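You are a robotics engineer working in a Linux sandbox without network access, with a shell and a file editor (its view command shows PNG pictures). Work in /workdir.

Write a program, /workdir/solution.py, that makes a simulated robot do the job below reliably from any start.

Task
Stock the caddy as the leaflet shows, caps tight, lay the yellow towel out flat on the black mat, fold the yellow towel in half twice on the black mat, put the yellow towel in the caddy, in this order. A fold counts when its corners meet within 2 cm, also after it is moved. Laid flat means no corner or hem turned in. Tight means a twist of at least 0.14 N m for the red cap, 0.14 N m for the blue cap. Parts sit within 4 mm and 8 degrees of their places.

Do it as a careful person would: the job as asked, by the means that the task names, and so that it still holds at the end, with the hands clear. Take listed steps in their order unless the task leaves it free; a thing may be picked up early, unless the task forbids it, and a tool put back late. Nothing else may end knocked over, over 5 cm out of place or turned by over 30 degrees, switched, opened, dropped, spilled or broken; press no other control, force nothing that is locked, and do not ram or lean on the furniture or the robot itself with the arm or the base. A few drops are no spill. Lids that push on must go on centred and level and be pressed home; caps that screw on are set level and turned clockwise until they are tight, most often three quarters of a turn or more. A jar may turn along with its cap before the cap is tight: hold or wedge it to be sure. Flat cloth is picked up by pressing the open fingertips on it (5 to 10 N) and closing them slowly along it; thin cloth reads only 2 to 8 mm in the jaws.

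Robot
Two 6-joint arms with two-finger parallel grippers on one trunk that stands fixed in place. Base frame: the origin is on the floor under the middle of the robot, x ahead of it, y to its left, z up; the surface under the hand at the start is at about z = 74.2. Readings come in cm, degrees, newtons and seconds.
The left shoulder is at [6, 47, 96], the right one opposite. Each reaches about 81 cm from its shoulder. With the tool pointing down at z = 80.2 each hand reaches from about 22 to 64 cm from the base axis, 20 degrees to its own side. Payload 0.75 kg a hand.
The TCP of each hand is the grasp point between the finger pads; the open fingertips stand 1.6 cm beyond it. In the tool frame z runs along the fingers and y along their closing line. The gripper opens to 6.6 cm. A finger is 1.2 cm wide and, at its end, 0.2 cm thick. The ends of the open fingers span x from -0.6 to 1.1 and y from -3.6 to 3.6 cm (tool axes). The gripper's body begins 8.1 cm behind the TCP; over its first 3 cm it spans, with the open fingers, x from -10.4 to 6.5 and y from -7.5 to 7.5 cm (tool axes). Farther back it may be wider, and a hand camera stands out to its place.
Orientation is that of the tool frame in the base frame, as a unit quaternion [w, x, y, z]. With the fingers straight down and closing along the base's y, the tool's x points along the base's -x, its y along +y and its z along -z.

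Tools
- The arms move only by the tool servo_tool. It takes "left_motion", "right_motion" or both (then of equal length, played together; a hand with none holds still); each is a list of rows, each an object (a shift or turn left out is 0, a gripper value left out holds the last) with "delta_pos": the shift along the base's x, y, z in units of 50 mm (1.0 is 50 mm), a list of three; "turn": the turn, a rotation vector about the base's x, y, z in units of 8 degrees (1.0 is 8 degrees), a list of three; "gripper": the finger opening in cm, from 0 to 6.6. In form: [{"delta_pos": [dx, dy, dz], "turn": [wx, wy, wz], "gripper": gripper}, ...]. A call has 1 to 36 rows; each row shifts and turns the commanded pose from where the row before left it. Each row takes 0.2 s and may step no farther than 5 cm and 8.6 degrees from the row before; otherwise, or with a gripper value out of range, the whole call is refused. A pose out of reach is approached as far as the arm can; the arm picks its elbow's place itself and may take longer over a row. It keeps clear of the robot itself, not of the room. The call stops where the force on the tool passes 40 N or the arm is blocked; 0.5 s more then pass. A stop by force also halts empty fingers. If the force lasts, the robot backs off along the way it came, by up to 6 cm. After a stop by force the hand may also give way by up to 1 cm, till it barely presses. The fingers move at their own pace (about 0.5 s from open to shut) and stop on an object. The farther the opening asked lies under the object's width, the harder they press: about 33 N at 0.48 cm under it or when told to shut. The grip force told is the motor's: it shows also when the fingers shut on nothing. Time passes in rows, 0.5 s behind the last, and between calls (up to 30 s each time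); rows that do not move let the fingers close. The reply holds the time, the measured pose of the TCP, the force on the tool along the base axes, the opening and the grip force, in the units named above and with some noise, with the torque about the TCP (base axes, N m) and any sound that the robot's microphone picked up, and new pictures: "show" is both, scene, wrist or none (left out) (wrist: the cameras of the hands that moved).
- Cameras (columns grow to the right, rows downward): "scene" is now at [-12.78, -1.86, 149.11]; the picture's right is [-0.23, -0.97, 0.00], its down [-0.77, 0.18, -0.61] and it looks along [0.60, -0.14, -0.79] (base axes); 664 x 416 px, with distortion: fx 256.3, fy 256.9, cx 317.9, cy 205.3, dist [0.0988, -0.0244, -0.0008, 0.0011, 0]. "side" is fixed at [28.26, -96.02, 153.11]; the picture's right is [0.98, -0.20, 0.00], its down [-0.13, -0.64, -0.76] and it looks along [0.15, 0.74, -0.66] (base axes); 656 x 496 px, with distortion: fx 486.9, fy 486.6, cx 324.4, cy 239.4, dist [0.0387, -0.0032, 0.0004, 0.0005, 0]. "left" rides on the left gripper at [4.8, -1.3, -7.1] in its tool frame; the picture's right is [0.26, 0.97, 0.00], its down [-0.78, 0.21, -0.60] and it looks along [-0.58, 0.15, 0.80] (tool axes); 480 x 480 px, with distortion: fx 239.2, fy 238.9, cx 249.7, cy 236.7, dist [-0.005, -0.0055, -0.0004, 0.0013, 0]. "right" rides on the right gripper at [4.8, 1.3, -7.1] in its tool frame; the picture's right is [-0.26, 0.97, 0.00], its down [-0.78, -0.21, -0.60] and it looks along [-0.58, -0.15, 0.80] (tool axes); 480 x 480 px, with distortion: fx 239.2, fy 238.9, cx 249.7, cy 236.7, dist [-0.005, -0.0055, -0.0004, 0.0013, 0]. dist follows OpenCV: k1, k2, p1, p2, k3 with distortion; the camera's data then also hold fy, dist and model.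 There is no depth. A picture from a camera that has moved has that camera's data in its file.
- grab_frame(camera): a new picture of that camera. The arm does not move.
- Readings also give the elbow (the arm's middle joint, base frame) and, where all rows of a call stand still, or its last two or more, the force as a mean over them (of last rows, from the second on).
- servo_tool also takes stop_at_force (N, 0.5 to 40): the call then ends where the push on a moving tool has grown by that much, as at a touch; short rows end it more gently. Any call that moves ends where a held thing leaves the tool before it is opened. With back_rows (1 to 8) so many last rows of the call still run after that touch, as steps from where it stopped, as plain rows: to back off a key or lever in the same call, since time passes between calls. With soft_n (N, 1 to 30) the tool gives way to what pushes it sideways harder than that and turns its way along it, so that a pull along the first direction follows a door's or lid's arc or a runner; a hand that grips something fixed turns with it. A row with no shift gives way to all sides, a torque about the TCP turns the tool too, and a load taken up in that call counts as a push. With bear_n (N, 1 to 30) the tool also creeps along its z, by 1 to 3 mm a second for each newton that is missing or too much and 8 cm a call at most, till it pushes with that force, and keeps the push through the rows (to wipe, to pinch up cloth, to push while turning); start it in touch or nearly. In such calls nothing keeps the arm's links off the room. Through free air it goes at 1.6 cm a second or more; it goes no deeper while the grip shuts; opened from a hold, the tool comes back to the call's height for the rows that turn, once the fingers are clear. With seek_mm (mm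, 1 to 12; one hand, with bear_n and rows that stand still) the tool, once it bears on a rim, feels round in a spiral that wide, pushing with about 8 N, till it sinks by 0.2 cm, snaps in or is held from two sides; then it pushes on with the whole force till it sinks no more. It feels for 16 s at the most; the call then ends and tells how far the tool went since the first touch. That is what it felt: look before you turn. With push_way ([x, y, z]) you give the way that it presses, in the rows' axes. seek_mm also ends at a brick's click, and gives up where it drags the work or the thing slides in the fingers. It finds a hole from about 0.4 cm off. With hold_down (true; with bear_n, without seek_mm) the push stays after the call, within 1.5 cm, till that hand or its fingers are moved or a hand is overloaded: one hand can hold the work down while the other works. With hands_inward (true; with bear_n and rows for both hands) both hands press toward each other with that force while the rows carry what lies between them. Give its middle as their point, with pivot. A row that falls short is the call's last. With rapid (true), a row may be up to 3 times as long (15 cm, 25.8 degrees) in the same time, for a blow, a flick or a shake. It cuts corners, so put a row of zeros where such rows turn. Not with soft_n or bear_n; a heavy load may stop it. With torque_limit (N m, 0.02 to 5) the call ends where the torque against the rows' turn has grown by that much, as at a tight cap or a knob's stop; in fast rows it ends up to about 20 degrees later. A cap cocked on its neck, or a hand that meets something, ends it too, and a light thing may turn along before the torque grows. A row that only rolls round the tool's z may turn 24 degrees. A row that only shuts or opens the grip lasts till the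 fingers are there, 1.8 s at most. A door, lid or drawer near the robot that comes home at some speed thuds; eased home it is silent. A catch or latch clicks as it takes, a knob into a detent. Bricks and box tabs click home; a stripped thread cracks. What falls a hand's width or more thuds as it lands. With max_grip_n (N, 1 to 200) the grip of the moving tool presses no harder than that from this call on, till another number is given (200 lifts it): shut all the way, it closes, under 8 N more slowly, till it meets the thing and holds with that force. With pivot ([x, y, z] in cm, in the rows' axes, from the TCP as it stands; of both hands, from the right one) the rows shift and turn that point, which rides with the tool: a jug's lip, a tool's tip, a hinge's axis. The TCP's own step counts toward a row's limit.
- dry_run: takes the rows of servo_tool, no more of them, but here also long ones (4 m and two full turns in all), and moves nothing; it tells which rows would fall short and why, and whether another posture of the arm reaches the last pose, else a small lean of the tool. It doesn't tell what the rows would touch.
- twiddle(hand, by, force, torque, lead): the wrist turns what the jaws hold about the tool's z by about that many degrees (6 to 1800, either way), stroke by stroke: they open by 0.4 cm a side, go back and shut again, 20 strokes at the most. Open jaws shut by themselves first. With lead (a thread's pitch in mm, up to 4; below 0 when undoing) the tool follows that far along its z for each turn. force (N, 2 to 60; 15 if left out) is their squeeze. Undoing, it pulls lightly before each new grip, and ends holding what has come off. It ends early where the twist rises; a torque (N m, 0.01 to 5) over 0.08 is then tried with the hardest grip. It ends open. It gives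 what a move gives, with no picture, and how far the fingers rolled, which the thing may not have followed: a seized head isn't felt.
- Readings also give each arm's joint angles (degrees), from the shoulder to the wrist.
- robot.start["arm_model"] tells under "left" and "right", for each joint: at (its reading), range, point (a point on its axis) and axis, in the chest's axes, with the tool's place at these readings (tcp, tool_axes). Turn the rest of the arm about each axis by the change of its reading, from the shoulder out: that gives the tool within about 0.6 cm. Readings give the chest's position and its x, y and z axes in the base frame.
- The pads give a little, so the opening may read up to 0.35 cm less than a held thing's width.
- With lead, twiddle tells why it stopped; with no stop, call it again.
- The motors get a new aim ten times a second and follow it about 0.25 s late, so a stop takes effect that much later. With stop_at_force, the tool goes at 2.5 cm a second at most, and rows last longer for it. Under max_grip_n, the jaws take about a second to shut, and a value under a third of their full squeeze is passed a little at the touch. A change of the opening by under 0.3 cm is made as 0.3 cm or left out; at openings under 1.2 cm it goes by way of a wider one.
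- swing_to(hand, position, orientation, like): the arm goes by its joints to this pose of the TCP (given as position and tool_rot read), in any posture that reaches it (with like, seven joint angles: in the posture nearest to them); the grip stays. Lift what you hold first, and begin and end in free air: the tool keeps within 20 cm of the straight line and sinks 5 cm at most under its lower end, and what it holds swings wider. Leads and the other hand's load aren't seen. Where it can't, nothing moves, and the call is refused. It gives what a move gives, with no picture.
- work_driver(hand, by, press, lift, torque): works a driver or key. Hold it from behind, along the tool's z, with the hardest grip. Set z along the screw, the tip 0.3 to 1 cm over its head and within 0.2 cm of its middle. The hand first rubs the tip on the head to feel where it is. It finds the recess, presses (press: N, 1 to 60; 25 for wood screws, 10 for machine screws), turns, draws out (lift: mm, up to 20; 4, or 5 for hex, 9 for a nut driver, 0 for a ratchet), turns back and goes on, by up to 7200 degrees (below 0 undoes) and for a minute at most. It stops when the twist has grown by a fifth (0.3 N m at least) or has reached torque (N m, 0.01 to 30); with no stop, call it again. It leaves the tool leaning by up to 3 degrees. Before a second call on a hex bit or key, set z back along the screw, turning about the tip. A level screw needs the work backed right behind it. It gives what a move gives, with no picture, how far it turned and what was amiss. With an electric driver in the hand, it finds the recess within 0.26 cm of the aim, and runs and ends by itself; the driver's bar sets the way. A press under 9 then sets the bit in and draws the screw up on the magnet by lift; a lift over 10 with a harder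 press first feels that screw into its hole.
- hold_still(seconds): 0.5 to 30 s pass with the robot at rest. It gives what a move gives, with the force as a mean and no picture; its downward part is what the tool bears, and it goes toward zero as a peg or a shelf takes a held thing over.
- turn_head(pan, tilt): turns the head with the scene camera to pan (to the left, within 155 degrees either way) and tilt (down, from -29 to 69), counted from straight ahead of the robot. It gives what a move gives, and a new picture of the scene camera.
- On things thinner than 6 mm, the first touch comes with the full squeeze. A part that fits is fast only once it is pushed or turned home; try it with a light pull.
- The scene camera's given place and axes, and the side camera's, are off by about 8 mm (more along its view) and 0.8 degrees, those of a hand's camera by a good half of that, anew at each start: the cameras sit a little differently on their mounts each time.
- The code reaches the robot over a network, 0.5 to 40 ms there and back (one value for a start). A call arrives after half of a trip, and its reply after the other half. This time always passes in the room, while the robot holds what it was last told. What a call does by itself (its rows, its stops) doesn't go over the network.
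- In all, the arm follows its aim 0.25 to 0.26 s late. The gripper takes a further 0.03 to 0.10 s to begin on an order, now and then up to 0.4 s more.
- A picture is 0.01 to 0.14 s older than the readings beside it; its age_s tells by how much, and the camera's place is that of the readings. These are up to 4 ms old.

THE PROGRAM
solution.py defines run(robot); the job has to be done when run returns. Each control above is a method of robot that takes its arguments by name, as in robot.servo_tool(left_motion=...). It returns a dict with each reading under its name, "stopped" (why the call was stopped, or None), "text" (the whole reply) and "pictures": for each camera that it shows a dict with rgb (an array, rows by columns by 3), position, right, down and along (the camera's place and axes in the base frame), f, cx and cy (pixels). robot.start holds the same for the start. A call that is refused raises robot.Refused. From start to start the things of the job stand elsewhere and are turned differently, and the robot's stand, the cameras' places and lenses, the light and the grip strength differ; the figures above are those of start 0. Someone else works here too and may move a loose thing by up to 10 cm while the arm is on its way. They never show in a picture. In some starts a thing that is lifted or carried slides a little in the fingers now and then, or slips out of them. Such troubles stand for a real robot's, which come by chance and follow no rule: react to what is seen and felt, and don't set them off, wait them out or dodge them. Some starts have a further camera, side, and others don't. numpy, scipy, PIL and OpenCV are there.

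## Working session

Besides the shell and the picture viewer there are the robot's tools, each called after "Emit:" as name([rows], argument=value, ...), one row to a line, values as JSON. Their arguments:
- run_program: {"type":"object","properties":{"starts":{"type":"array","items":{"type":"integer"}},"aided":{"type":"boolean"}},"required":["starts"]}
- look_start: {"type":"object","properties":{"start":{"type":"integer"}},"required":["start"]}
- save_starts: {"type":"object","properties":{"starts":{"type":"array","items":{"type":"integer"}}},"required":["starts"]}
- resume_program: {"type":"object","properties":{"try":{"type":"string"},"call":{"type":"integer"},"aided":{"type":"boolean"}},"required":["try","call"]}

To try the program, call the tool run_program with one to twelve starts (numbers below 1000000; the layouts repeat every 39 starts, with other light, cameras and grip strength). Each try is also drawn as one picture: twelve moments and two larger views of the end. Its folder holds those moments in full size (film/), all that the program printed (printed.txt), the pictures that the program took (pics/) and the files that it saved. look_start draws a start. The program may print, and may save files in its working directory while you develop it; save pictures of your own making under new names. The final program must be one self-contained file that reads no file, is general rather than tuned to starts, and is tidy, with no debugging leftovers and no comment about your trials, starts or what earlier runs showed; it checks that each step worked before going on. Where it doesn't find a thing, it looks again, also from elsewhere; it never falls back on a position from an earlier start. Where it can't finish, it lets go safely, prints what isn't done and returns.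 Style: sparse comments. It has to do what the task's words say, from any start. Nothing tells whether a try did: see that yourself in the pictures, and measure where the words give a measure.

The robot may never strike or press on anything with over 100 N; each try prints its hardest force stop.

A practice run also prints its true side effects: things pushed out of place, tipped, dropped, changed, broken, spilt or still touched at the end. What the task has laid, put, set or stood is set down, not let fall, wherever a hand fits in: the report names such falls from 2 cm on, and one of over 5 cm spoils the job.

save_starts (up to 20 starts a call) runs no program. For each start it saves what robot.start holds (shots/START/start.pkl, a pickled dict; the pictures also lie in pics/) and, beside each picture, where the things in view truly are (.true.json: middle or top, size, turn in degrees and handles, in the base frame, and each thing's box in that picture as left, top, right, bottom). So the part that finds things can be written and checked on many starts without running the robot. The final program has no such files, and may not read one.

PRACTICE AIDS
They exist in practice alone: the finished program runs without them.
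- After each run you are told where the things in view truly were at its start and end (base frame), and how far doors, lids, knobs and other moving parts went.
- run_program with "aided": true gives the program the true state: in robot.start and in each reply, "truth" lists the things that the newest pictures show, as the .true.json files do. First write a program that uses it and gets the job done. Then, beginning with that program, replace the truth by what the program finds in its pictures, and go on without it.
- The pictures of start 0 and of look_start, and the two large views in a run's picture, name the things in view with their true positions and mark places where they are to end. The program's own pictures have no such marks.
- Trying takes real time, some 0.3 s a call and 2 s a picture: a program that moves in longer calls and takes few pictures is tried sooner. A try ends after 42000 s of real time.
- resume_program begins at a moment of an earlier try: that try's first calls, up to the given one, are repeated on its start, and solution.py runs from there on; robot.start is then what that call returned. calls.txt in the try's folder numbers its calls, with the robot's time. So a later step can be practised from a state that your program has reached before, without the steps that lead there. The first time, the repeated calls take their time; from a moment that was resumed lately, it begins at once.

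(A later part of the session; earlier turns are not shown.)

```bash
cd /workdir && sed -n 520,700p src/50_cloth.py && cat src/90_main.py
```

```text
                    self.spread(shape)
                elif near > 1.2 or (max(far, near) > 1 and self.on_mat(corners)) or sides[0] < TOWEL - 3:
                    self.pinch({arm: Hold(hold.point, hold.way, yaw=hold.way - 90 * arm.side, depth=2.4) for arm, hold in holds.items()})
                    self.lay_away(shape.middle)
                else:
                    self.pinch(holds)
                    self.lay_out(shape.middle, y)
            except Failure as failure:
                note("FAIL", failure)  #dbg
                self.drop()
        raise Failure("the towel doesn't come to lie flat")

    def folded(self, sizes):
        """Gives the corners and the bearing of the towel, if it lies on the mat as a rectangle of these sides."""
        shape, corners, ahead, sides = self.state()
        if abs(sides - np.tile(sizes, 2)).max() > 4.5 or shape.stray(corners) > 3.2 or not self.on_mat(corners):
            raise Failure("the fold is not even")
        return corners, ahead

    def drape(self, holds, angle, line):
        """Hangs the towel and turns it by `angle`, draws its lower half onto the mat with the hem at `line`,
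        and brings the held edge back onto that hem. So the held corners need not turn over."""
        middle, turn, ways, marks = sum(hold.point for hold in holds.values()) / 2, rot(0, 0, angle), {}, {}
        for arm, hold in holds.items():
            was, ahead = heading(hold.into), heading(hold.into + angle)
            depth = hold.grip @ was
            length, offset = TOWEL + 1.4 - depth, hold.point + hold.grip - depth * was - middle
            start, end = middle + 14 * was, line - 7 * ahead
            legs = [(-7, length + 3)] * 3 + [(-6, length - 0.5), (3, length - 3), (11, length - 6.5), (22, 16.5),
                                             (20, 12), (15, 12), (7.5, 6)]
            ways[arm] = [(middle + offset + 6 * was + 14 * UP, hold.yaw)]
            ways[arm] += [(start + (end - start) * k + rot(0, 0, k * angle) @ offset + (length + 3) * UP, hold.yaw + k * angle)
                          for k in (0, 0.25, 0.5, 0.75)]
            ways[arm] += [(line + turn @ offset + by * ahead + height * UP, hold.yaw + angle) for by, height in legs]
            marks[arm] = Hold(line + vec(0.8, -2.6, 0) + turn @ (hold.point - middle), hold.way + angle, "square")
        self.lead({arm: stops[:8] for arm, stops in ways.items()}, 3.0)
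        snap(self.rig, None, "hang")  #dbg
        self.lead({arm: stops[8:13] for arm, stops in ways.items()}, 2.0)
        snap(self.rig, None, "drawn")  #dbg
        self.lead({arm: stops[13:] for arm, stops in ways.items()}, 2.0)
        snap(self.rig, None, "over")  #dbg
        for arm, mark in marks.items():
            mark.find(self.rig.look(arm), 4.5)
        one, other = (mark.point for mark in marks.values())
        first, second = (hold.point for hold in holds.values())
        turn = rot(0, 0, bearing(one - other) - bearing(first - second))
        ends = {arm: (one + other) / 2 + turn @ (hold.point + hold.grip - 0.3 * heading(hold.into) - middle) for arm, hold in holds.items()}
        note("ends", *ends.values())  #dbg
        self.lead({arm: [(at_height(end, CLOTH + 2.2), ways[arm][-1][1])] for arm, end in ends.items()}, 1.5)
        self.release(*holds, at=ends, rise=0.9, lift=5.0)
        return marks.values()

    def fold_once(self, corners, ahead):
        """Leaves a strip that runs ahead, with the corners on its right."""
        holds = self.hems(corners, ahead, (-90, -90))
        self.pinch(holds)
        self.layered = True
        line = vec(max(self.near + 20, 46.5), min(self.mat.p[1] + 4.3, -17), CLOTH)
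        near, far = self.drape(holds, 90 - ahead, line)
        self.rig.park(self.rig.left)
        self.iron({self.rig.right: Stroke(far.point - vec(0.8, 0, 0), -75, 4.2)})
        self.iron({self.rig.right: Stroke(near.point + vec(0.8, 0, 0), -105, 4.2)})

    def fold_again(self, corners, ahead):
        """Takes the near end of the strip over onto the far one. The hands work close together, so they lean apart."""
        rig, (left, right) = self.rig, self.rig.arms
        along, across = heading(ahead), heading(ahead + 90)
        holds = {right: Hold(corners[0], ahead + 45, "square", ahead, 3.3, 2.6 * across, ahead + 90, 2),
                 left: Hold(corners[3], ahead - 45, "tip", ahead, 2.4, -1.0 * across, ahead - 90, 2, 33)}
        self.level(right, holds[right], 4 * along - 6 * across)
        self.pinch({right: holds[right]})
        self.lead({right: [(at_height(self.held[right][0], CLOTH + 4), None)]})
        snap(self.rig, right, "lifted")  #dbg
        self.slants[right] = 34 * across
        self.lead({right: [(at_height(self.held[right][0], CLOTH + 3), ahead + 90)]})
        rig.steer({right: self.holding(right, *self.held[right])})
        snap(self.rig, right, "leant")  #dbg
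        self.pinch({left: holds[left]})
        self.slants[left] = -self.slants[right]
        apart = max((holds[left].point + holds[left].grip - self.held[right][0]) @ across - 1, 10.0)
        draw = (max(self.near + 5, 33) - np.mean(corners, 0)[0]) * along
        mark, spine = Hold(corners[1] + draw, ahead + 135, "square"), np.mean(corners, 0) + draw
        start = at_height(self.held[right][0] + ((spine - self.held[right][0]) @ along) * along, CLOTH)

        def over(point):
            return {left: [(point + apart * across, ahead - 90)], right: [(point, ahead + 90)]}

        for by, height in ((-10.5, 10.5), (-5, 12), (1, 12), (TOWEL / 2 - 6.5, 5.5)):
            self.lead(over(start + by * along + height * UP), 2.0)
            if height < 11: snap(self.rig, None, "over")  #dbg
        mark.find(rig.look(right))
        grip = holds[right].grip
        inset = (grip @ across + 0.2) * across - (grip @ along + 0.1) * along
        note("end", mark.point, grip, inset, apart)  #dbg
        self.lead(over(mark.point + inset + 3.5 * UP), 1.5)
        self.release(left, rise=1.6, lift=5.0)
        self.guide({left: fingertips(left) + vec(0, 10, 4)})
        rig.park(left)
        self.slants = {}
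        self.lead({right: [(mark.point + inset + 3 * UP, ahead + 90)]}, 1.5)
        self.release(right, at={right: mark.point + inset}, rise=1.3, lift=5.0)
        self.iron({right: Stroke(mark.point + 0.8 * across, ahead - 20, 4.6)})

    def left_behind(self, arm):
        """How much cloth lies on the mat on the outer side of a lifted tuck."""
        view, tip = self.rig.look(arm), fingertips(arm)
        view.hide(arm.pose.at(list(product((-1, 4.5), (-0.7, 0.7), (0, 2)))), 0)
        chart = Chart(tip - 9, tip + 9, 0.1)
        outside = (chart.xy - tip[:2]) @ arm.pose.R[:2, 0] > 0
        return chart.lay(view, view.share["yellow"], CLOTH)[outside].sum() * chart.cell ** 2

    def take_corners(self, arm, corner, way):
        """Lifts all four corners in one pinch, and gives the place where they lay."""
        hold = Tuck(corner, way, "stack", 3.5, WIDE_OPEN, 4, -3)
        self.level(arm, hold, -7.5 * heading(way))
        for _ in range(3):
            self.pinch({arm: hold})
            start = at_height(self.held[arm][0], CLOTH)
            self.lead({arm: [(start + heading(way) + 7 * UP, None)]}, 2.0)
            left = self.left_behind(arm)
            note("@peeled", left, towel())  #dbg
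            if left < 0.8:
                return start
            self.lead({arm: [(start + 2 * UP, None)]}, 2.0)
            self.release(arm, at={arm: start}, rise=0.6, opening=4.5)
        raise Failure("the lowest corner doesn't come into the fingers")

    def part(self, arm, point, way):
        """Sets the fingers astride a ridge that runs along `way`, and draws it flat."""
        goal = arm.standing(point, way, 0)[0]
        self.rig.travel({arm: goal.raised(6)}, 82, grip=1.8)
        self.touch({arm: goal}, 2)
        snap(self.rig, arm, "astride")  #dbg
        self.rig.jaws([arm], 3.0, 4.2, 5.4, WIDE_OPEN, WIDE_OPEN, bear_n=2, push_way=DOWN)
        snap(self.rig, arm, "parted")  #dbg
        self.rig.move({arm: [arm.pose.raised(7)]}, step=2.0)
        snap(self.rig, arm, "left")  #dbg

    def stow(self, corners, ahead, bay):
        """Carries the towel by all four corners at once, and lays it down along a diagonal of the bay."""
        arm, way, length, slope = self.rig.right, ahead + 135, 20.0, bay.R @ heading(-45)
        self.rig.travel({arm: arm.facing(np.mean(corners, 0), 0, 30 * arm.side, vec(2, 0, 18))}, 88, grip=WIDE_OPEN); snap(self.rig, arm, "packet")  #dbg
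        start, self.bay = self.take_corners(arm, corners[1], way), bay
        yaw = arm.outward(start) + self.held[arm][1] + wrap(bearing(-slope) - way)
        self.lead({arm: [(start + 7 * heading(way) + (length + 7) * UP, None)]}, 2.0)
        snap(self.rig, None, "aloft")  #dbg
        self.lead({arm: [(bay.p - 11 * slope + (length + 7) * UP, yaw)] + [(bay.p - 11 * slope + (length + 2) * UP, yaw)] * 2}, 2.0)
        snap(self.rig, None, "hang")  #dbg
        self.lead({arm: [(bay.p + by * slope + height * UP, yaw)
                         for by, height in ((-10, length), (-3.5, length - 2.5), (2.5, length - 7), (6, 6), (7, 2.5))]}, 1.5)
        self.release(arm, rise=0.8, opening=4.5)
        steps = [lambda: self.part(arm, bay.p + 5.5 * slope + 0.5 * UP, bearing(-slope)),
                 lambda: self.iron({arm: Stroke(bay.p + 9 * slope + 0.7 * UP, bearing(slope), 5.0)})]
        for step in steps[::OPT["order"]]:
            step()
        self.rig.travel({arm: arm.facing(bay.p + 2 * slope, 0, 30 * arm.side, vec(2, 0, 20))}, 88, grip=WIDE_OPEN); snap(self.rig, arm, "bay")  #dbg
        shape = self.survey()
        note("stowed", shape.area, bay.local(shape.middle), abs(bay.local(shape.rim)[:, :2]).max())  #dbg
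        if abs(bay.local(shape.middle)[:2]).max() > 5 or shape.area < 0.14 * TOWEL ** 2:
            raise Failure("the towel doesn't lie in the caddy")
        if clock() < OPT["again"]: self.spread(shape); self.survey()  #dbg
# ---------------------------------------------------------------- the job

def fold_and_stow(folder, stocker):
    for tries_left in range(OPT["tries"])[::-1]:
        try:
            folder.fold_once(*folder.flatten())
            folder.fold_again(*folder.folded((TOWEL / 2, TOWEL)))
            folder.stow(*folder.folded((TOWEL / 2, TOWEL / 2)), stocker.bay())
            return
        except Failure as failure:
            note("FAIL", failure)  #dbg
            folder.drop()
            if not tries_left:
                raise


def run(robot):
    rig, undone = Rig(robot), ["stocking the caddy", "laying out, folding and stowing the towel"]
    try:
        mat = rig.calibrate()
        choose(rig)  #dbg
        stocker = Stocker(rig, mat)
        stocker.stock()
        undone.pop(0)
        fold_and_stow(Folder(rig, mat), stocker)
        print("Done.")
    except (Failure, robot.Refused) as failure:
        print(f"Not done: {', '.join(undone)} ({failure}).")
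    with suppress(Failure, robot.Refused):
        rig.park(*rig.arms)
```

```bash
cd /workdir && cat src/10_base.py src/30_rig.py
```

```text
"""Stocks the caddy, then lays out, folds and stows the towel. Centimetres, degrees, newtons."""
import math
from collections import namedtuple
from contextlib import suppress
from itertools import product

import cv2
import numpy as np
from scipy.ndimage import map_coordinates
from scipy.optimize import least_squares
from scipy.spatial.transform import Rotation

TABLE, MAT_TOP, CADDY_TOP, CADDY_FLOOR = 74.0, 74.2, 77.65, 74.4
MAT_SIZE = (42.0, 44.0)
RING_INNER, RING_OUTER, RING_SPACING, RINGS_TO_BAY = 2.514, 3.175, 11.58, 14.47
BOTTLE_RADIUS, NECK_RADIUS, MOUTH_RADIUS = 2.4, 1.7, 1.45
BOTTLE_HEIGHT, SHOULDER_HEIGHT, LABEL_HEIGHT = 8.6, 6.3, 5.85
CAP_RADIUS, CAP_HEIGHT = 2.1, 1.6
COLOURS = ("red", "blue")

UPPER_ARM, FOREARM, HAND, UPPER_ARM_BEND = 30.58, 30.0, 19.97, 11.25
FULL_REACH, WIDE_OPEN = 79.0, 6.6
JOINT_SLACK = np.array([0.15, 0.9, 0.6, 0.0, 0.3, 0.1])
UP = np.array([0.0, 0.0, 1.0])
DOWN = [0, 0, -1]
TIP = np.array([0.3, 0.0, 1.6])
# One finger's outline as its camera sees it: tool frame, y counted from the pad.
FINGER = np.array([[1.264, 1.41, -1.0], [0.827, 0.016, 1.6], [-0.211, 0.0, 1.6], [-1.109, 0.24, -1.0]])
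# The gripper's body and rail (tool frame), and the edge (x, z) of the robot's platform that they must stay clear of.
BODY = np.array([[x, y, z] for x, z in ((-10.4, -8.1), (6.5, -8.1), (0, -5.1)) for y in (-7.5, 7.5)])
PLATFORM = (19.0, 82.0)


class Failure(Exception):
    """A step did not work."""


# ---------------------------------------------------------------- geometry

def vec(*values):
    return np.array(values, float)


def norm(v):
    return float(np.linalg.norm(v))


def unit(v):
    return np.asarray(v, float) / max(norm(v), 1e-9)


def at_height(point, z):
    return vec(point[0], point[1], z)


def span(a, b):
    return math.hypot(a[0] - b[0], a[1] - b[1])


def heading(angle):
    return vec(math.cos(math.radians(angle)), math.sin(math.radians(angle)), 0)


def bearing(v):
    return math.degrees(math.atan2(v[1], v[0]))


def wrap(angle, period=360.0):
    return (angle + period / 2) % period - period / 2


def rot(x, y, z):
    return Rotation.from_rotvec([x, y, z], degrees=True).as_matrix()


def rotvec(matrix):
    return Rotation.from_matrix(matrix).as_rotvec(degrees=True)


def ramp(value, low, high):
    return np.clip((value - low) / (high - low), 0, 1)


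def tool(yaw, lean=0.0):
    """Fingers down, their tips swung out by `lean` toward `yaw`; they close across that way."""
    return rot(0, 0, yaw) @ rot(0, -lean, 0) @ np.diag([-1.0, 1.0, -1.0])


def circle(radius, z=0.0, count=48):
    a = np.linspace(0, 2 * np.pi, count, endpoint=False)
    return np.column_stack([radius * np.cos(a), radius * np.sin(a), np.full(count, z)])


def line(a, b, count, margin=0.04):
    return np.asarray(a, float) + np.subtract(b, a) * np.linspace(margin, 1 - margin, count)[:, None]


class Pose(namedtuple("Pose", "p R")):
    def at(self, local):
        return self.p + np.asarray(local) @ self.R.T

    def local(self, point):
        return (np.asarray(point) - self.p) @ self.R

    def carry(self, other):
        return Pose(self.at(other.p), self.R @ other.R)

    def relative(self, other):
        return Pose(self.local(other.p), self.R.T @ other.R)

    def shifted(self, shift):
        return Pose(self.p + shift, self.R)

    def raised(self, rise):
        return self.shifted(rise * UP)

    def nudged(self, change):
        return Pose(self.p + change[:3], rot(*change[3:]) @ self.R)

    def to(self, other):
        return np.r_[other.p - self.p, rotvec(other.R @ self.R.T)]


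def placing(local, point, R):
    """The pose with axes R that brings its own point `local` to `point`."""
    return Pose(point - R @ local, R)


def upright(point, yaw=0.0):
    return Pose(np.asarray(point, float), rot(0, 0, yaw))


# ---------------------------------------------------------------- the robot

def camera_pose(picture):
    axes = np.column_stack([picture["right"], picture["down"], picture["along"]])
    return Pose(vec(*picture["position"]), Rotation.from_matrix(axes).as_matrix())


class Arm:
    """`read` and `aim` are poses as the motors count them; all others are true poses."""

    def __init__(self, name, side):
        self.name, self.side, self.shoulder = name, side, vec(6, 47 * side, 96)
        self.offsets, self.drift = np.zeros(6), np.zeros(6)
        self.mount = self.cast = self.read = self.aim = self.width = None
        self.parked = Pose(vec(22, 54 * side, 106), tool(15 * side))

    def joints(self, pose):
        wrist = pose.p - HAND * pose.R[:, 2] - self.shoulder
        d = min(norm(wrist), UPPER_ARM + FOREARM - 1e-6)
        inner = math.degrees(math.acos((UPPER_ARM ** 2 + d * d - FOREARM ** 2) / (2 * UPPER_ARM * d)))
        bend = math.degrees(math.acos((d * d - UPPER_ARM ** 2 - FOREARM ** 2) / (2 * UPPER_ARM * FOREARM)))
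        upper = math.degrees(math.atan2(math.hypot(*wrist[:2]), wrist[2])) - inner
        hand = (rot(0, 0, bearing(wrist)) @ rot(0, upper + bend, 0)).T @ pose.R
        roll, pitch = bearing(hand[:, 2]), math.degrees(math.acos(np.clip(hand[2, 2], -1, 1)))
        if abs(roll) > 90:
            roll, pitch = wrap(roll + 180), -pitch
        twist = bearing(((rot(0, 0, roll) @ rot(0, pitch, 0)).T @ hand)[:, 0])
        return vec(bearing(wrist), upper - UPPER_ARM_BEND, bend + UPPER_ARM_BEND, roll, pitch, twist)

    def forward(self, q):
        upper, fore = (rot(0, 0, q[0]) @ rot(0, angle, 0) for angle in (q[1] + UPPER_ARM_BEND, q[1] + q[2]))
        R = fore @ rot(0, 0, q[3]) @ rot(0, q[4], 0) @ rot(0, 0, q[5])
        return Pose(self.shoulder + UPPER_ARM * upper[:, 2] + FOREARM * fore[:, 2] + HAND * R[:, 2], R)

    @property
    def pose(self):
        return self.forward(self.joints(self.read) + self.offsets)

    def reaches(self, pose):
        q, clear = self.joints(pose), not (pose.at(BODY)[:, [0, 2]] < PLATFORM).all(1).any()
        return clear and -95 < q[1] < 66 and 32 < q[2] < 165 and 12 < q[4] < 120 and abs(q[5]) < 165

    def outward(self, point):
        return bearing(point - self.shoulder)

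    def facing(self, point, lean=0.0, turn=0.0, local=0 * TIP, slant=0 * UP):
        """The pose with `local` at `point` and the lean nearest to `lean` that is in reach."""
        way = self.outward(point)
        for angle in lean + np.array(sorted(range(-16, 96, 2), key=abs)):
            tilt = slant + angle * heading(way)
            pose = placing(local, point, rot(*np.cross(tilt, UP)) @ tool(way + turn))
            if self.reaches(pose):
                return pose
        raise Failure(f"the {self.name} hand can't reach that far")

    def standing(self, point, yaw, best=6, into=0.0, dip=0.0):
        """The pose with both fingertips at `point` that faces as nearly `yaw` as the reach allows, and its cost.

        It is tilted by `dip`, so that the finger toward the bearing `into` stands higher than the other."""
        options = [(abs(wrap(turn, 180)) + 0.8 * abs(lean - best) + 20 * (abs(turn) > 90), turn, lean)
                   for turn in range(-180, 180, 10) for lean in range(-30, 37, 3)
                   if abs(wrap(yaw + turn - self.outward(point))) < 150]
        for cost, turn, lean in sorted(options):
            pose = placing(TIP, point, rot(*dip * heading(into - 90)) @ tool(yaw + turn, lean))
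            if self.reaches(pose) and self.reaches(pose.raised(7)):
                return pose, cost
        return None, math.inf


class Rig:
    def __init__(self, robot):
        self.robot = robot
        self.arms = self.left, self.right = Arm("left", 1), Arm("right", -1)
        self.scene_error, self.scene_cast = np.zeros(6), None
        self.note(robot.start)
        for arm in self.arms:
            arm.aim = arm.read

    def note(self, reply):
        for arm in self.arms:
            w, x, y, z = reply[arm.name + "_tool_rot"]
            arm.read = Pose(vec(*reply[arm.name + "_position"]), Rotation.from_quat([x, y, z, w]).as_matrix())
            arm.width = reply[arm.name + "_grip_width"]
        return reply

    def play(self, rows, **options):
        count = len(next(iter(rows.values())))
        for first in range(0, count, 36):
            motions = {arm.name + "_motion": rows[arm][first:first + 36] for arm in rows}
            reply = self.note(self.robot.servo_tool(**motions, **options))
            LOG[-1]["aim"] = {arm.name: tuple(arm.aim) for arm in self.arms}  #dbg
            if reply["stopped"]:
                break
        for arm in rows:
            if reply["stopped"] or f"{arm.name} hand out of reach" in reply["text"]:
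                note("RESYNC", arm.name, reply["stopped"] or [s for s in reply["text"].split("\n") if "out of reach" in s])  #dbg
                arm.aim = arm.read
            elif "bear_n" in options:
                arm.aim = Pose(at_height(arm.aim.p, arm.read.p[2]), arm.aim.R)
        return reply

    def command(self, paths, step=4.5, grip=None, **options):
        """Takes the arms, in step with each other, through poses as the motors count them."""
        rows = {arm: [] for arm in paths}
        for goals in zip(*paths.values()):
            legs = [(goal.p - arm.aim.p, rotvec(goal.R @ arm.aim.R.T)) for arm, goal in zip(paths, goals)]
            sweep = 24.0 if options.get("rapid") else 8.4
            count = max(max(1, math.ceil(norm(shift) / step), math.ceil(norm(turn) / sweep)) for shift, turn in legs)
            for arm, goal, (shift, turn) in zip(paths, goals, legs):
                row = {"delta_pos": (shift / count / 5).tolist(), "turn": (turn / count / 8).tolist()}
                if grip is not None:
                    row["gripper"] = grip
                rows[arm] += [row] * count
                way = arm.joints(goal) - arm.joints(arm.aim)
                arm.aim, arm.drift = goal, np.clip(arm.drift + way / (JOINT_SLACK + 0.01), -1, 1)
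        reply = self.play(rows, **options)
        if reply["stopped"] and not {"bear_n", "torque_limit", "stop_at_force"} & set(options):
            raise Failure(reply["stopped"])
        return reply

    def move(self, paths, **options):
        return self.command({arm: [arm.forward(arm.joints(pose) - arm.offsets) for pose in path]
                             for arm, path in paths.items()}, **options)

    def steer(self, goals, **options):
        """Moves each joint by what is left of its way, and by its slack where it turns round."""
        aims = {}
        for arm, goal in goals.items():
            way = arm.joints(goal) - arm.offsets - arm.joints(arm.read)
            slack = JOINT_SLACK * (np.sign(way) - arm.drift) * 0.6 * (abs(way) > 0.15)
            aims[arm] = [arm.forward(arm.joints(arm.aim) + way + slack)]
        return self.command(aims, **options)

    def descend(self, goals, *rises):
        for rise in rises:
            if rise == rises[-1] or any(arm.pose.p[2] > goal.p[2] + rise + 0.2 for arm, goal in goals.items()):
                self.steer({arm: goal.raised(rise) for arm, goal in goals.items()}, step=2.0)

    def settle(self, goals, tolerance, tries=3):
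        for _ in range(tries):
            if max(norm(goal.p - arm.pose.p) for arm, goal in goals.items()) > tolerance:
                self.steer(goals)

    def travel(self, goals, height, **options):
        """Up, across at no less than `height`, and down."""
        paths = {}
        for arm, goal in goals.items():
            start, end = (pose.raised(max(height - pose.p[2], 0)) for pose in (arm.pose, goal))
            start, end = (pose if arm.reaches(pose) else arm.facing(pose.p) for pose in (start, end))
            middle = Pose((start.p + end.p) / 2, arm.forward((arm.joints(start) + arm.joints(end)) / 2).R)
            paths[arm] = [start, middle, end, goal, goal]
        self.move(paths, **options)
        for arm in goals:
            arm.aim = arm.aim.nudged(0.5 * arm.aim.to(arm.read))

    def jaws(self, arms, *widths, **options):
        return self.play({arm: [{"gripper": float(width)} for width in widths] for arm in arms}, **options)

    def press(self, arms, force, rows, **options):
        return self.play({arm: [{"delta_pos": [0, 0, 0]}] * rows for arm in arms}, bear_n=force, push_way=DOWN, **options)

    def park(self, *arms, **options):
        goals = {arm: arm.parked for arm in arms if norm(arm.pose.p - arm.parked.p) > 4}
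        if goals:
            self.travel(goals, 96, **options)

    def picture(self, camera):
        return self.robot.grab_frame(camera=camera)["pictures"][camera]

    def look(self, arm, hide_fingers=True):
        view = View(self.picture(arm.name), arm.pose.carry(arm.mount), arm.cast)
        if hide_fingers:
            view.hide_fingers(arm.pose, arm.width)
        return view

    def overview(self):
        picture = self.picture("scene")
        return View(picture, camera_pose(picture).nudged(self.scene_error), self.scene_cast)

    def search(self, find, name):
        """Looks over the worktop from the head, then from the hands, till find(view) gives something."""
        self.park(*self.arms)
        found = find(self.overview())
        for arm, y in ((self.left, 30), (self.left, 8), (self.right, -18), (self.right, -48)):
            if found is None:
                self.travel({arm: arm.facing(vec(40, y, 106))}, 96)
                found = find(self.look(arm))
                self.park(arm)
        if found is None:
            raise Failure(f"the {name} is not in sight")
        return found

    def calibrate(self):
        """Finds the mat, and from its edges how far the joints and the cameras are off."""
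        self.move({arm: [arm.pose.raised(8), arm.parked] for arm in self.arms}, grip=WIDE_OPEN)
        for pan, tilt in ((-25, 40), (15, 40), (-6, 48))[::-1]:
            picture = self.note(self.robot.turn_head(pan=pan, tilt=tilt))["pictures"]["scene"]
            self.scene_cast = colour_cast(picture["rgb"])
            scene = View(picture, camera_pose(picture), self.scene_cast)
            mat = spot_mat(scene)
            if mat:
                break
        else:
            raise Failure("the black mat is not in sight")
        shots = [shot for arm in self.arms for shot in self.shots_of_mat(arm, mat)]

        def model(x):
            placed = upright(mat.p + vec(x[0], x[1], 0), x[2])
            edges = mat_edges(scene, placed, scene.pose.nudged(x[3:9]))
            for arm, q, view in shots:
                offsets = x[9:15] if arm is self.left else x[15:21]
                edges += mat_edges(view, placed, arm.forward(q + offsets).carry(arm.mount))
            return edges

        spread = [2, 2, 1.5] + [0.9] * 6 + [0.7, 1, 1, 1.5, 1.5, 4] * 2
        x, quality = fit_edges(model, spread, (40, 30, 20, 12, 7, 4, 3))
        note("cal", x, quality, mat.p + vec(x[0], x[1], 0) - truth("black mat", "top"))  #dbg
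        self.scene_error, self.left.offsets, self.right.offsets = x[3:9], x[9:15], x[15:21]
        return upright(mat.p + vec(x[0], x[1], 0), x[2])

    def shots_of_mat(self, arm, mat):
        taken = []
        for swing, turn, z in ((-8, 20, 101), (10, -20, 95), (0, 0, 90)):
            way = heading(arm.outward(mat.p) + swing * arm.side)
            point = at_height(arm.shoulder + way * min(span(mat.p, arm.shoulder) - 8, 50), z)
            self.travel({arm: arm.facing(point, -8, turn * arm.side)}, 96)
            taken.append((arm.read, self.picture(arm.name)))
        self.park(arm)
        read, picture = taken[0]
        rgb = np.mean([shot["rgb"] for _, shot in taken], 0).astype(np.uint8)
        arm.cast = colour_cast(np.vstack([shot["rgb"] for _, shot in taken]))
        arm.mount = fit_mount(View({**picture, "rgb": rgb}, read.relative(camera_pose(picture)), arm.cast), arm.width)
        note("mount", arm.name, arm.mount.p)  #dbg
        shots = []
        for read, picture in taken:
            view = View(picture, read.carry(arm.mount), arm.cast)
            view.hide_fingers(read, arm.width)
            shots.append((arm, arm.joints(read), view))
        return shots
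```

```bash
cd /workdir && cat src/40_parts.py
```

```text
# ---------------------------------------------------------------- bottles and caps

GRIP = {"bottle": vec(0.15, 0, 0), "cap": vec(0.0, 0, 0)}
GRIP_HEIGHT = {"bottle": 6.0, "cap": 1.9}
CARRY_HEIGHT, TWIST_HEIGHT = 93.0, 2.35
TIGHT, SEATED = 0.24, 4.1


class Stocker:
    def __init__(self, rig, mat):
        self.rig, self.mat = rig, mat
        self.parts = [Part(colour, kind) for kind in ("bottle", "cap") for colour in COLOURS]
        self.wells = rig.search(spot_wells, "caddy")
        self.mouths, self.cloth, self.load = {}, np.zeros((0, 2)), None

    def spot(self, part, view):
        for well in self.wells.values():
            view.hide(well + np.vstack([circle(RING_OUTER + 0.8, z) for z in (0, 5.5)]), 0)
        return part.spot(view)

    def survey(self):
        self.rig.park(*self.rig.arms)
        view = self.rig.overview()
        for part in self.parts:
            if not part.done:
                part.place = self.spot(part, view)
                note("survey", part.name, part.place is None or part.place - foot_of(part), part.score)  #dbg
        self.cloth = WORKTOP.xy[WORKTOP.lay(view, view.share["yellow"], TABLE + 1) > 0.5]

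    def clearance(self, point, part):
        gaps = [span(point, other.place) - other.radius for other in self.parts
                if other is not part and other.place is not None]
        return min(gaps + [np.linalg.norm(self.cloth - point[:2], axis=1).min(initial=20) + 1])

    def grasp_axes(self, arm, part):
        options = []
        for turn in range(-90, 91, 15):
            pose = arm.facing(part.place + GRIP_HEIGHT[part.kind] * UP, 0, turn)
            room = min(self.clearance(pose.at(vec(0, y, 0)), part) for y in (-4.5, 4.5))
            options.append((abs(turn) * (0.01 + abs(pose.R[2, 1])) - min(room, 2.5), pose.R))
        return min(options, key=lambda option: option[0])[1]

    def find_in_hand(self, arm, part, held):
        """The part's pose in the tool frame, and the picture, with the hand and the part hidden."""
        if not part.fills(arm):
            raise Failure(f"the {part.name} is not in the fingers")
        view, spread = self.rig.look(arm, hide_fingers=False), (0.4, 0.15, 0.4, 1, 4)
        guess = arm.pose.carry(held)
        foot, quality = fit_part(view, part, guess, spread, 0.15)
        q0 = quality  #dbg
        if quality < 0.8:
            pivot = GRIP_HEIGHT[part.kind] * UP
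            for drop, tilt in ((0, 0), (0.6, 0), (1.2, 0), (0.3, 12), (0.3, -12)):
                slid = guess.carry(placing(pivot, pivot - drop * UP, rot(0, tilt, 0)))
                other, better = fit_part(view, part, slid, spread, 0.5)
                if better > quality + 0.1:
                    foot, quality = other, better
        note("hand", arm.name, part.name, arm.width, arm.pose.relative(foot).p, rotvec(foot.R.T @ upright(foot.p, bearing(foot.R[:, 0])).R)[:2], q0, quality, "err", foot.p - foot_of(part))  #dbg
        view.hide_fingers(arm.pose, arm.width)
        view.hide(foot.at(np.vstack([circle(part.radius, z) for z in (0, min(part.height, SHOULDER_HEIGHT))])), 3)
        self.load = arm, part, arm.pose.relative(foot)
        return self.load[2], view

    def pick(self, arm, part):
        rig = self.rig
        for _ in range(6):
            R, expected = self.grasp_axes(arm, part), part.place
            above = placing(vec(-2.5, 0, 0), expected + (part.height + 6) * UP, R)
            rig.travel({arm: above if arm.reaches(above) else arm.facing(above.p)}, CARRY_HEIGHT, grip=WIDE_OPEN)
            view, chart = rig.look(arm), Chart(expected - 13, expected + 13, 0.25)
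            part.place = part.spot(view, chart)
            if part.place is None:
                raise Failure(f"the {part.name} is not where it was")
            foot, quality = fit_part(view, part, upright(part.place))
            note("above", arm.name, part.name, "coarse", part.place - foot.p, part.score, "err", foot.p - foot_of(part), quality)  #dbg
            middle, way = spot_lying(view, chart, part.colour) if part.kind == "bottle" and quality < 0.5 else (None, None)
            if middle is not None:
                part.place = middle
                if span(middle, expected) < 1.5:
                    self.stand_up(part, way)
                continue
            if span(foot.p, expected) > 2.5:
                continue
            rig.descend({arm: placing(GRIP[part.kind], foot.p, R)}, part.height + 2.8)
            foot, quality = fit_part(rig.look(arm), part, upright(foot.p, bearing(R[:, 0])), reach=0.5)
            note("hover", foot.p - foot_of(part), quality)  #dbg
            if quality > 0.55:
                break
        else:
            raise Failure(f"the {part.name} won't stay put")
        grasp = placing(GRIP[part.kind], foot.p + GRIP_HEIGHT[part.kind] * UP, R)
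        rig.descend({arm: grasp}, 1.0, 0.0)
        note("grasp", arm.pose.to(grasp))  #dbg
        rig.settle({arm: grasp}, 0.2)
        rig.jaws([arm], 0, max_grip_n=25)
        held = arm.pose.relative(foot)
        held = Pose(held.p * vec(1, 0, 1), held.R)
        rig.move({arm: [grasp.raised(3)]}, step=1.5)
        return self.find_in_hand(arm, part, held)[0]

    def holding(self, arm, held, foot, yaw):
        """The hand's pose that stands the held part upright with its foot at `foot`."""
        R = Rotation.align_vectors([UP], [arm.pose.R @ held.R[:, 2]])[0].as_matrix() @ arm.pose.R
        return placing(held.p, foot, rot(0, 0, yaw - bearing(R[:, 1]) + 90) @ R)

    def let_go(self, arm, part, rise):
        self.load = None
        self.rig.jaws([arm], 2 * part.radius + 0.6, WIDE_OPEN)
        self.rig.move({arm: [arm.pose.raised(rise)]}, step=2.5)

    def free_spot(self, part):
        """A free spot that both hands reach."""
        def cost(spot):
            margins = vec(*MAT_SIZE) / 2 - abs(self.mat.local(spot)[:2])
            return (max(span(spot, one.shoulder) for one in self.rig.arms) + 5 * max(7.5 - self.clearance(spot, part), 0)
                    + 50 * (abs(margins[1]) < 3.2 or margins[0] < 4.5))

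        spot = min((vec(x, y, TABLE) for x in range(27, 40) for y in range(-12, 7)), key=cost)
        return at_height(spot, MAT_TOP) if abs(self.mat.local(spot)[1]) < MAT_SIZE[1] / 2 else spot

    def stand_up(self, part, way):
        """Takes a fallen bottle, whose mouth points along `way`, aslant and stands it up; or first lays it handier."""
        rig, spot, options = self.rig, self.free_spot(part), []
        lying = Pose(at_height(part.place, MAT_TOP + BOTTLE_RADIUS), rot(0, 0, way) @ rot(0, 90, 0))
        goals = [upright(spot + (BOTTLE_HEIGHT / 2 - 0.15) * UP, yaw) for yaw in range(0, 360, 15)]
        goals += [Pose(at_height(spot, lying.p[2]), rot(0, 0, yaw) @ rot(0, 90, 0)) for yaw in (-20, 0, 20)]
        for arm, lean, side, goal in product(rig.arms, range(0, 51, 5), (1, -1), goals):
            grasp = Pose(lying.p, tool(way + 90 + 90 * side, side * lean))
            end = goal.carry(lying.relative(grasp))
            room = min(min(point[2] - TABLE, max(point[2] - TABLE - BOTTLE_HEIGHT, self.clearance(point, part)),
                           max(point[[0, 2]] - PLATFORM) - 1) for pose in (grasp, end) for point in pose.at(BODY))
            if room > 1 and all(arm.reaches(pose.raised(rise)) for pose in (grasp, end) for rise in (0, 9)):
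                cost = norm(arm.joints(grasp) - arm.joints(end)) - 100 * min(room, 2.5) - 1000 * goal.R[2, 2]
                options.append((cost, len(options), arm, grasp, end))
        if not options:
            raise Failure(f"the fallen {part.name} is out of reach")
        arm, grasp, end = min(options)[2:]
        note("stand_up", min(options)[0], arm.name, arm.joints(grasp), arm.joints(end))  #dbg
        rig.park(rig.arms[arm is rig.left])
        rig.travel({arm: grasp.raised(9)}, 0, grip=WIDE_OPEN)
        rig.descend({arm: grasp}, 4.0, 1.0, 0.0)
        rig.jaws([arm], 0, max_grip_n=25)
        snap(rig, arm, "taken")  #dbg
        rig.move({arm: [grasp.raised(9)]}, step=2.0)
        if part.fills(arm):
            rig.travel({arm: end.raised(9)}, 0)
            rig.descend({arm: end}, 3.0, 1.0, 0.0)
            snap(rig, arm, "stood")  #dbg
            part.place = at_height(spot, TABLE)
        self.let_go(arm, part, 9)
        rig.park(arm)

    def put_down(self, arm, part, held):
        rig, spot = self.rig, self.free_spot(part)
        rig.travel({arm: self.holding(arm, held, spot + 3 * UP, arm.outward(spot))}, CARRY_HEIGHT)
        held = self.find_in_hand(arm, part, held)[0]
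        rig.descend({arm: self.holding(arm, held, spot, arm.outward(spot))}, 1.0, -0.1)
        part.place = at_height(arm.pose.carry(held).p, TABLE)
        note("put", arm.pose.carry(held).p - spot)  #dbg
        self.let_go(arm, part, part.height)
        rig.park(arm)

    def fetch(self, part):
        left, right = self.rig.arms
        if part.place is None:
            part.place = self.rig.search(lambda view: self.spot(part, view), part.name)
        if not right.reaches(Pose(part.place + 9 * UP, tool(right.outward(part.place)))):
            self.put_down(left, part, self.pick(left, part))
        return self.pick(right, part)

    def seat_bottle(self, part, held):
        rig, arm, well = self.rig, self.rig.right, self.wells[part.colour]
        yaw = arm.outward(well)
        rig.travel({arm: self.holding(arm, held, well + 6 * UP, yaw)}, CARRY_HEIGHT)
        held, view = self.find_in_hand(arm, part, held)
        well, quality = fit_well(view, part.colour, well, (20, 12, 7, 4, 2.5))
        note("well", well - well_of(part), quality)  #dbg
        if quality < 0.5:
            raise Failure("the caddy is not where it was")
        rig.descend({arm: self.holding(arm, held, well, yaw)}, 3.8, 2.2)
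        held, view = self.find_in_hand(arm, part, held)
        well, quality = fit_well(view, part.colour, well, (6, 4, 2.5))
        note("well", well - well_of(part), quality, "off", arm.pose.carry(held).p - well, "true", foot_of(part) - well_of(part))  #dbg
        goal = {arm: self.holding(arm, held, well, yaw)}
        rig.descend(goal, 1.1, 0.3, -0.6)
        note("down", arm.pose.carry(held).p - well)  #dbg
        for seek in (4, 7):
            if well[2] - arm.pose.carry(held).p[2] < 0.35:
                rig.press([arm], 8, 12, seek_mm=seek)
                note("seek", seek, arm.pose.carry(held).p - well)  #dbg
        if well[2] - arm.pose.carry(held).p[2] < 0.35:
            raise Failure(f"the {part.name} doesn't enter its well")
        rig.command({arm: [arm.aim.raised(CADDY_FLOOR - 0.3 - arm.pose.carry(held).p[2])]}, step=0.8)
        foot = arm.pose.carry(self.find_in_hand(arm, part, held)[0]).p
        note("home", foot - well, LOG[-2]["reply"]["right_ft_force"])  #dbg
        if well[2] - foot[2] < 2.4:
            raise Failure(f"the {part.name} doesn't go down its well")
        self.let_go(arm, part, 7)
        foot, quality = fit_part(rig.look(arm), part, upright(foot))
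        note("seated", foot.p - well, quality, "true", foot_of(part) - well_of(part), truth(part.colour + " sample bottle", "tilt"))  #dbg
        if quality < 0.4 or span(foot.p, well) > 0.8:
            raise Failure(f"the {part.name} doesn't stand in its well")
        self.wells[part.colour], self.mouths[part.colour] = well, foot.at(BOTTLE_HEIGHT * UP)

    def screw_cap(self, part, held):
        rig, arm, mouth = self.rig, self.rig.right, self.mouths[part.colour]
        bottle, yaw = Part(part.colour, "bottle"), arm.outward(mouth)
        rig.travel({arm: self.holding(arm, held, mouth + 8 * UP + 2.2 * heading(yaw), yaw)}, CARRY_HEIGHT)
        held, view = self.find_in_hand(arm, part, held)
        foot, quality = fit_part(view, bottle, upright(mouth - BOTTLE_HEIGHT * UP))
        note("mouth", foot.at(BOTTLE_HEIGHT * UP) - mouth, quality)  #dbg
        mouth = foot.at(BOTTLE_HEIGHT * UP)
        goal = {arm: self.holding(arm, held, mouth, yaw)}
        for rise in (2.6, 1.4, 0.4, -0.6):
            rig.descend(goal, rise)
            note("down", rise, arm.pose.carry(held).p - mouth)  #dbg
        rig.press([arm], 6, 4)
        held = self.find_in_hand(arm, part, held)[0]
        note("on", arm.pose.carry(held).p - mouth, "true", foot_of(part) - foot_of(bottle), yaws(part))  #dbg
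        if arm.pose.carry(held).p[2] > mouth[2] - 0.15:
            rig.press([arm], 6, 12, seek_mm=3)
            note("seek", arm.pose.carry(held).p - mouth)  #dbg
        if span(arm.pose.carry(held).p, mouth) > 0.7:
            raise Failure(f"the {part.name} doesn't sit on its bottle")
        self.load, part.done = None, True
        foot = self.tighten(arm, part, held, mouth - 0.7 * UP)
        self.let_go(arm, part, 7)
        view = rig.look(arm)
        foot, quality = fit_part(view, part, upright(foot), (0.3, 0.3, 0.3, 3, 3), 0.5)
        well = fit_well(view, part.colour, self.wells[part.colour])[0]
        note("capped", foot.p - well, foot.R[:2, 2], quality, "true", foot_of(part) - foot_of(bottle), foot_of(bottle) - well_of(part), yaws(part))  #dbg
        if quality < 0.4 or span(foot.p, well) > 1.0:
            raise Failure(f"the {part.name} doesn't sit on its bottle")

    def twist(self, arm, held, angle, force):
        """Turns the held cap clockwise about its axis while bearing on it; gives the torque."""
        cap, lag = arm.pose.carry(held), arm.joints(arm.aim) - arm.joints(arm.pose)
        path = [arm.forward(arm.joints(Pose(cap.p, cap.R @ rot(0, 0, -turn)).carry(cap.relative(arm.pose))) + lag)
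                for turn in [0, *np.linspace(0, angle, math.ceil(angle / 8) + 1)]]
        reply = self.rig.command({arm: path}, bear_n=force, push_way=DOWN, hold_down=True)
        note("twist", angle, force, reply[arm.name + "_torque"][2], vec(*reply[arm.name + "_torque"][:2]), *np.round(reply[arm.name + "_ft_force"]).astype(int), arm.width, (reply["stopped"] or "")[:50], yaws(Part("red" if arm.pose.p[1] > np.mean([w[1] for w in self.wells.values()]) else "blue", "cap")))  #dbg
        return 0 if reply["stopped"] else reply[arm.name + "_torque"][2]

    def regrip(self, arm, part, held, foot, roll):
        """Takes the cap anew with the wrist at `roll`, and so high that the fingertips stay off the bottle's shoulder."""
        rig, back = self.rig, arm.joints(arm.aim)[5] - roll
        guess = at_height((foot + arm.pose.carry(held).p) / 2, foot[2] - 0.1)
        rig.jaws([arm], 6.0)
        rig.command({arm: [Pose(arm.aim.p + UP, arm.aim.R @ rot(0, 0, -back * k)) for k in (0.5, 1, 1)]}, rapid=True)
        view, yaw = rig.look(arm, False), bearing(arm.pose.R[:, 1]) - 90
        for spread, reach in ((0.3, 0.5), (0.8, 1.0)):
            (foot, _), quality = fit_part(view, part, upright(guess, yaw), (spread, spread, 0.3, 1, 1), reach)
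            if quality > 0.5:
                break
        else:
            raise Failure(f"the {part.name} doesn't sit on its bottle")
        goal = {arm: Pose(foot + TWIST_HEIGHT * UP, tool(yaw))}
        rig.descend(goal, 0.0)
        rig.settle(goal, 0.15)
        rig.jaws([arm], 0)
        note("regrip", foot - guess, quality, foot[2] - self.wells[part.colour][2], arm.pose.local(foot), "true", foot_of(part) - foot_of(Part(part.colour, "bottle")), yaws(part))  #dbg
        if not part.fills(arm):
            raise Failure(f"the {part.name} is not in the fingers")
        return Pose(vec(0, 0, arm.pose.local(foot)[2]), tool(0)), foot

    def tighten(self, arm, part, held, foot):
        """Runs the cap down its two turns. Bearing on it then wedges the bottle in its well, so that it takes the twist."""
        self.rig.jaws([arm], 0, max_grip_n=200)
        self.twist(arm, held, 150, 6)
        for _ in range(2):
            held, foot = self.regrip(arm, part, held, foot, -160)
            self.twist(arm, held, 304, 6)
        for force in (14, 18, 18, 18, 18):
            held, foot = self.regrip(arm, part, held, foot, -60)
            torque = max(self.twist(arm, held, 40, force) for _ in range(2))
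            note("tight", torque, foot[2] - self.wells[part.colour][2], arm.pose.at(TIP)[2] - foot[2])  #dbg
            if force > 14 and torque > TIGHT and foot[2] < self.wells[part.colour][2] + SEATED:
                return foot
        raise Failure(f"the {part.name} doesn't get tight")

    def recover(self):
        if self.load and self.load[1].fills(self.load[0]):
            self.put_down(*self.load)
        self.load = None
        self.rig.jaws(self.rig.arms, WIDE_OPEN)
        self.survey()
        self.follow(spot_wells(self.rig.overview()))

    def follow(self, wells):
        """Takes over the places of the wells, if the caddy has been moved."""
        if wells and max(span(wells[colour], self.wells[colour]) for colour in COLOURS) > 3.5:
            self.wells = wells

    def bay(self):
        self.follow(spot_caps(self.rig.overview()))
        red, blue = (self.wells[colour] for colour in COLOURS)
        return upright(at_height((red + blue) / 2, CADDY_FLOOR), bearing(red - blue) - 90).carry(upright(vec(-RINGS_TO_BAY, 0, 0)))

    def stock(self):
        self.survey()
        for part in self.parts:
            for tries_left in (3, 2, 1, 0):
                try:
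                    (self.screw_cap if part.kind == "cap" else self.seat_bottle)(part, self.fetch(part))
                    break
                except Failure as failure:
                    note("FAIL", failure)  #dbg
                    self.recover()
                    if part.done or not tries_left:
                        raise
            part.place, part.done = self.wells[part.colour], True
            self.rig.park(self.rig.right)
```

```bash
cd /workdir && python3 dev/stages.py 042 2>&1 | head -80; cat dev/trace.py
```

```text
0: flat@582 0.97 | f1 near [-0.5  0.4] far [-0.7 -0.1] | f2@716 2.2 [-0.1  0. ][1.9 0.2][-0.1 -0.6] z76.3 | peel 0.0 [5.4 5.5 7.1 7. ] | end 2.0
1: flat@414 1.0 | f1 near [-0.4  0.2] far [-0.8  0.7] | f2@550 11.2 [-2.5 -1.6][-0.1 -1.3][-10.8   1.9] z76.4 | peel 0.0 [5.2 5.6 4.9 3.6] | end 26.3
2: flat@397 0.95 | f1 near [0.2 0.2] far [-0.7 -1. ] | f2@532 1.6 [-0.4 -1.1][ 0.4 -1.2][-1.1 -0.8] z76.2 | peel 0.0 [5.3 6.1 6.  7.4] | end 2.8
3:
5: flat@430 0.97 | f1 near [-0.3  1.3] far [-0.7  1.1] | f2@566 5.1 [-4.8 -1.8][-3.4  2.2][-2.8 -0.2] z75.3 | peel 0.0 [6.2 4.6 6.  6.5] | end 33.1
10: flat@419 0.98 | f1 near [ 0.3 -0.3] far [-0.1  0.3] | f2@554 4.2 [-2.  -2.3][ 2.1 -1.2][-0.5 -1. ] z75.6 | peel 0.1 [0.6 0.5 5.1 5.9] | end 18.5
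11: flat@423 0.99 | f1 near [0.7 0.5] far [0.4 0.5] | f2@559 6.5 [-2.6 -3.2][2.3 1. ][-0.8  0.7] z75.8
16:
20: flat@401 0.99 | f1 near [ 0.7 -0.7] far [0.1 0.6] | f2@536 2.0 [-1.2 -1.1][ 0.8 -1.5][-1.1 -1.1] z75.5 | peel 0.0 [5.5 5.7 4.9 7.9] | end 4.7
28:
29: flat@429 0.97 | f1 near [ 0.3 -0.4] far [-0.8  1.6] | f2@564 12.4 [-2.5 -0.9][-0.3 -1.6][-12.    2.5] z75.7 | peel 0.0 [5.6 5.2 7.6 1.8] | end 22.2
31: flat@634 0.99 | f1 near [-0.2  0.8] far [-1.3  2.1] | f2@769 3.6 [-1.8  1.8][ 1.2 -0.2][-0.8 -0.5] z76.3 | peel 0.0 [5.4 5.1 7.2 7.3] | end 4.7
import sys,re,json
# usage: trace.py run_start from to
for a in sys.argv[1:]:
    run,lo,hi=a.split(':'); print('==',run)
    last=None
    for l in open(f'/workdir/runs/{run}/notes.txt'):
        w=l.split()
        if not w[0].isdigit() or not int(lo)<=int(w[0])<=int(hi): continue
        if w[1][0]=='@':
            c=eval(l[l.rindex('own ')+4:]) or []
            print(w[0],w[1].ljust(9),(w[2] if w[2] in('left','right') else '').ljust(5),'  '.join('%5.1f %5.1f %4.1f'%(p[0],p[1],p[2]-74.2) for p in c))
        elif w[1] in('find','grip','end','ends','open','FAIL','RESYNC','folded'): print(l.strip()[:130])
```

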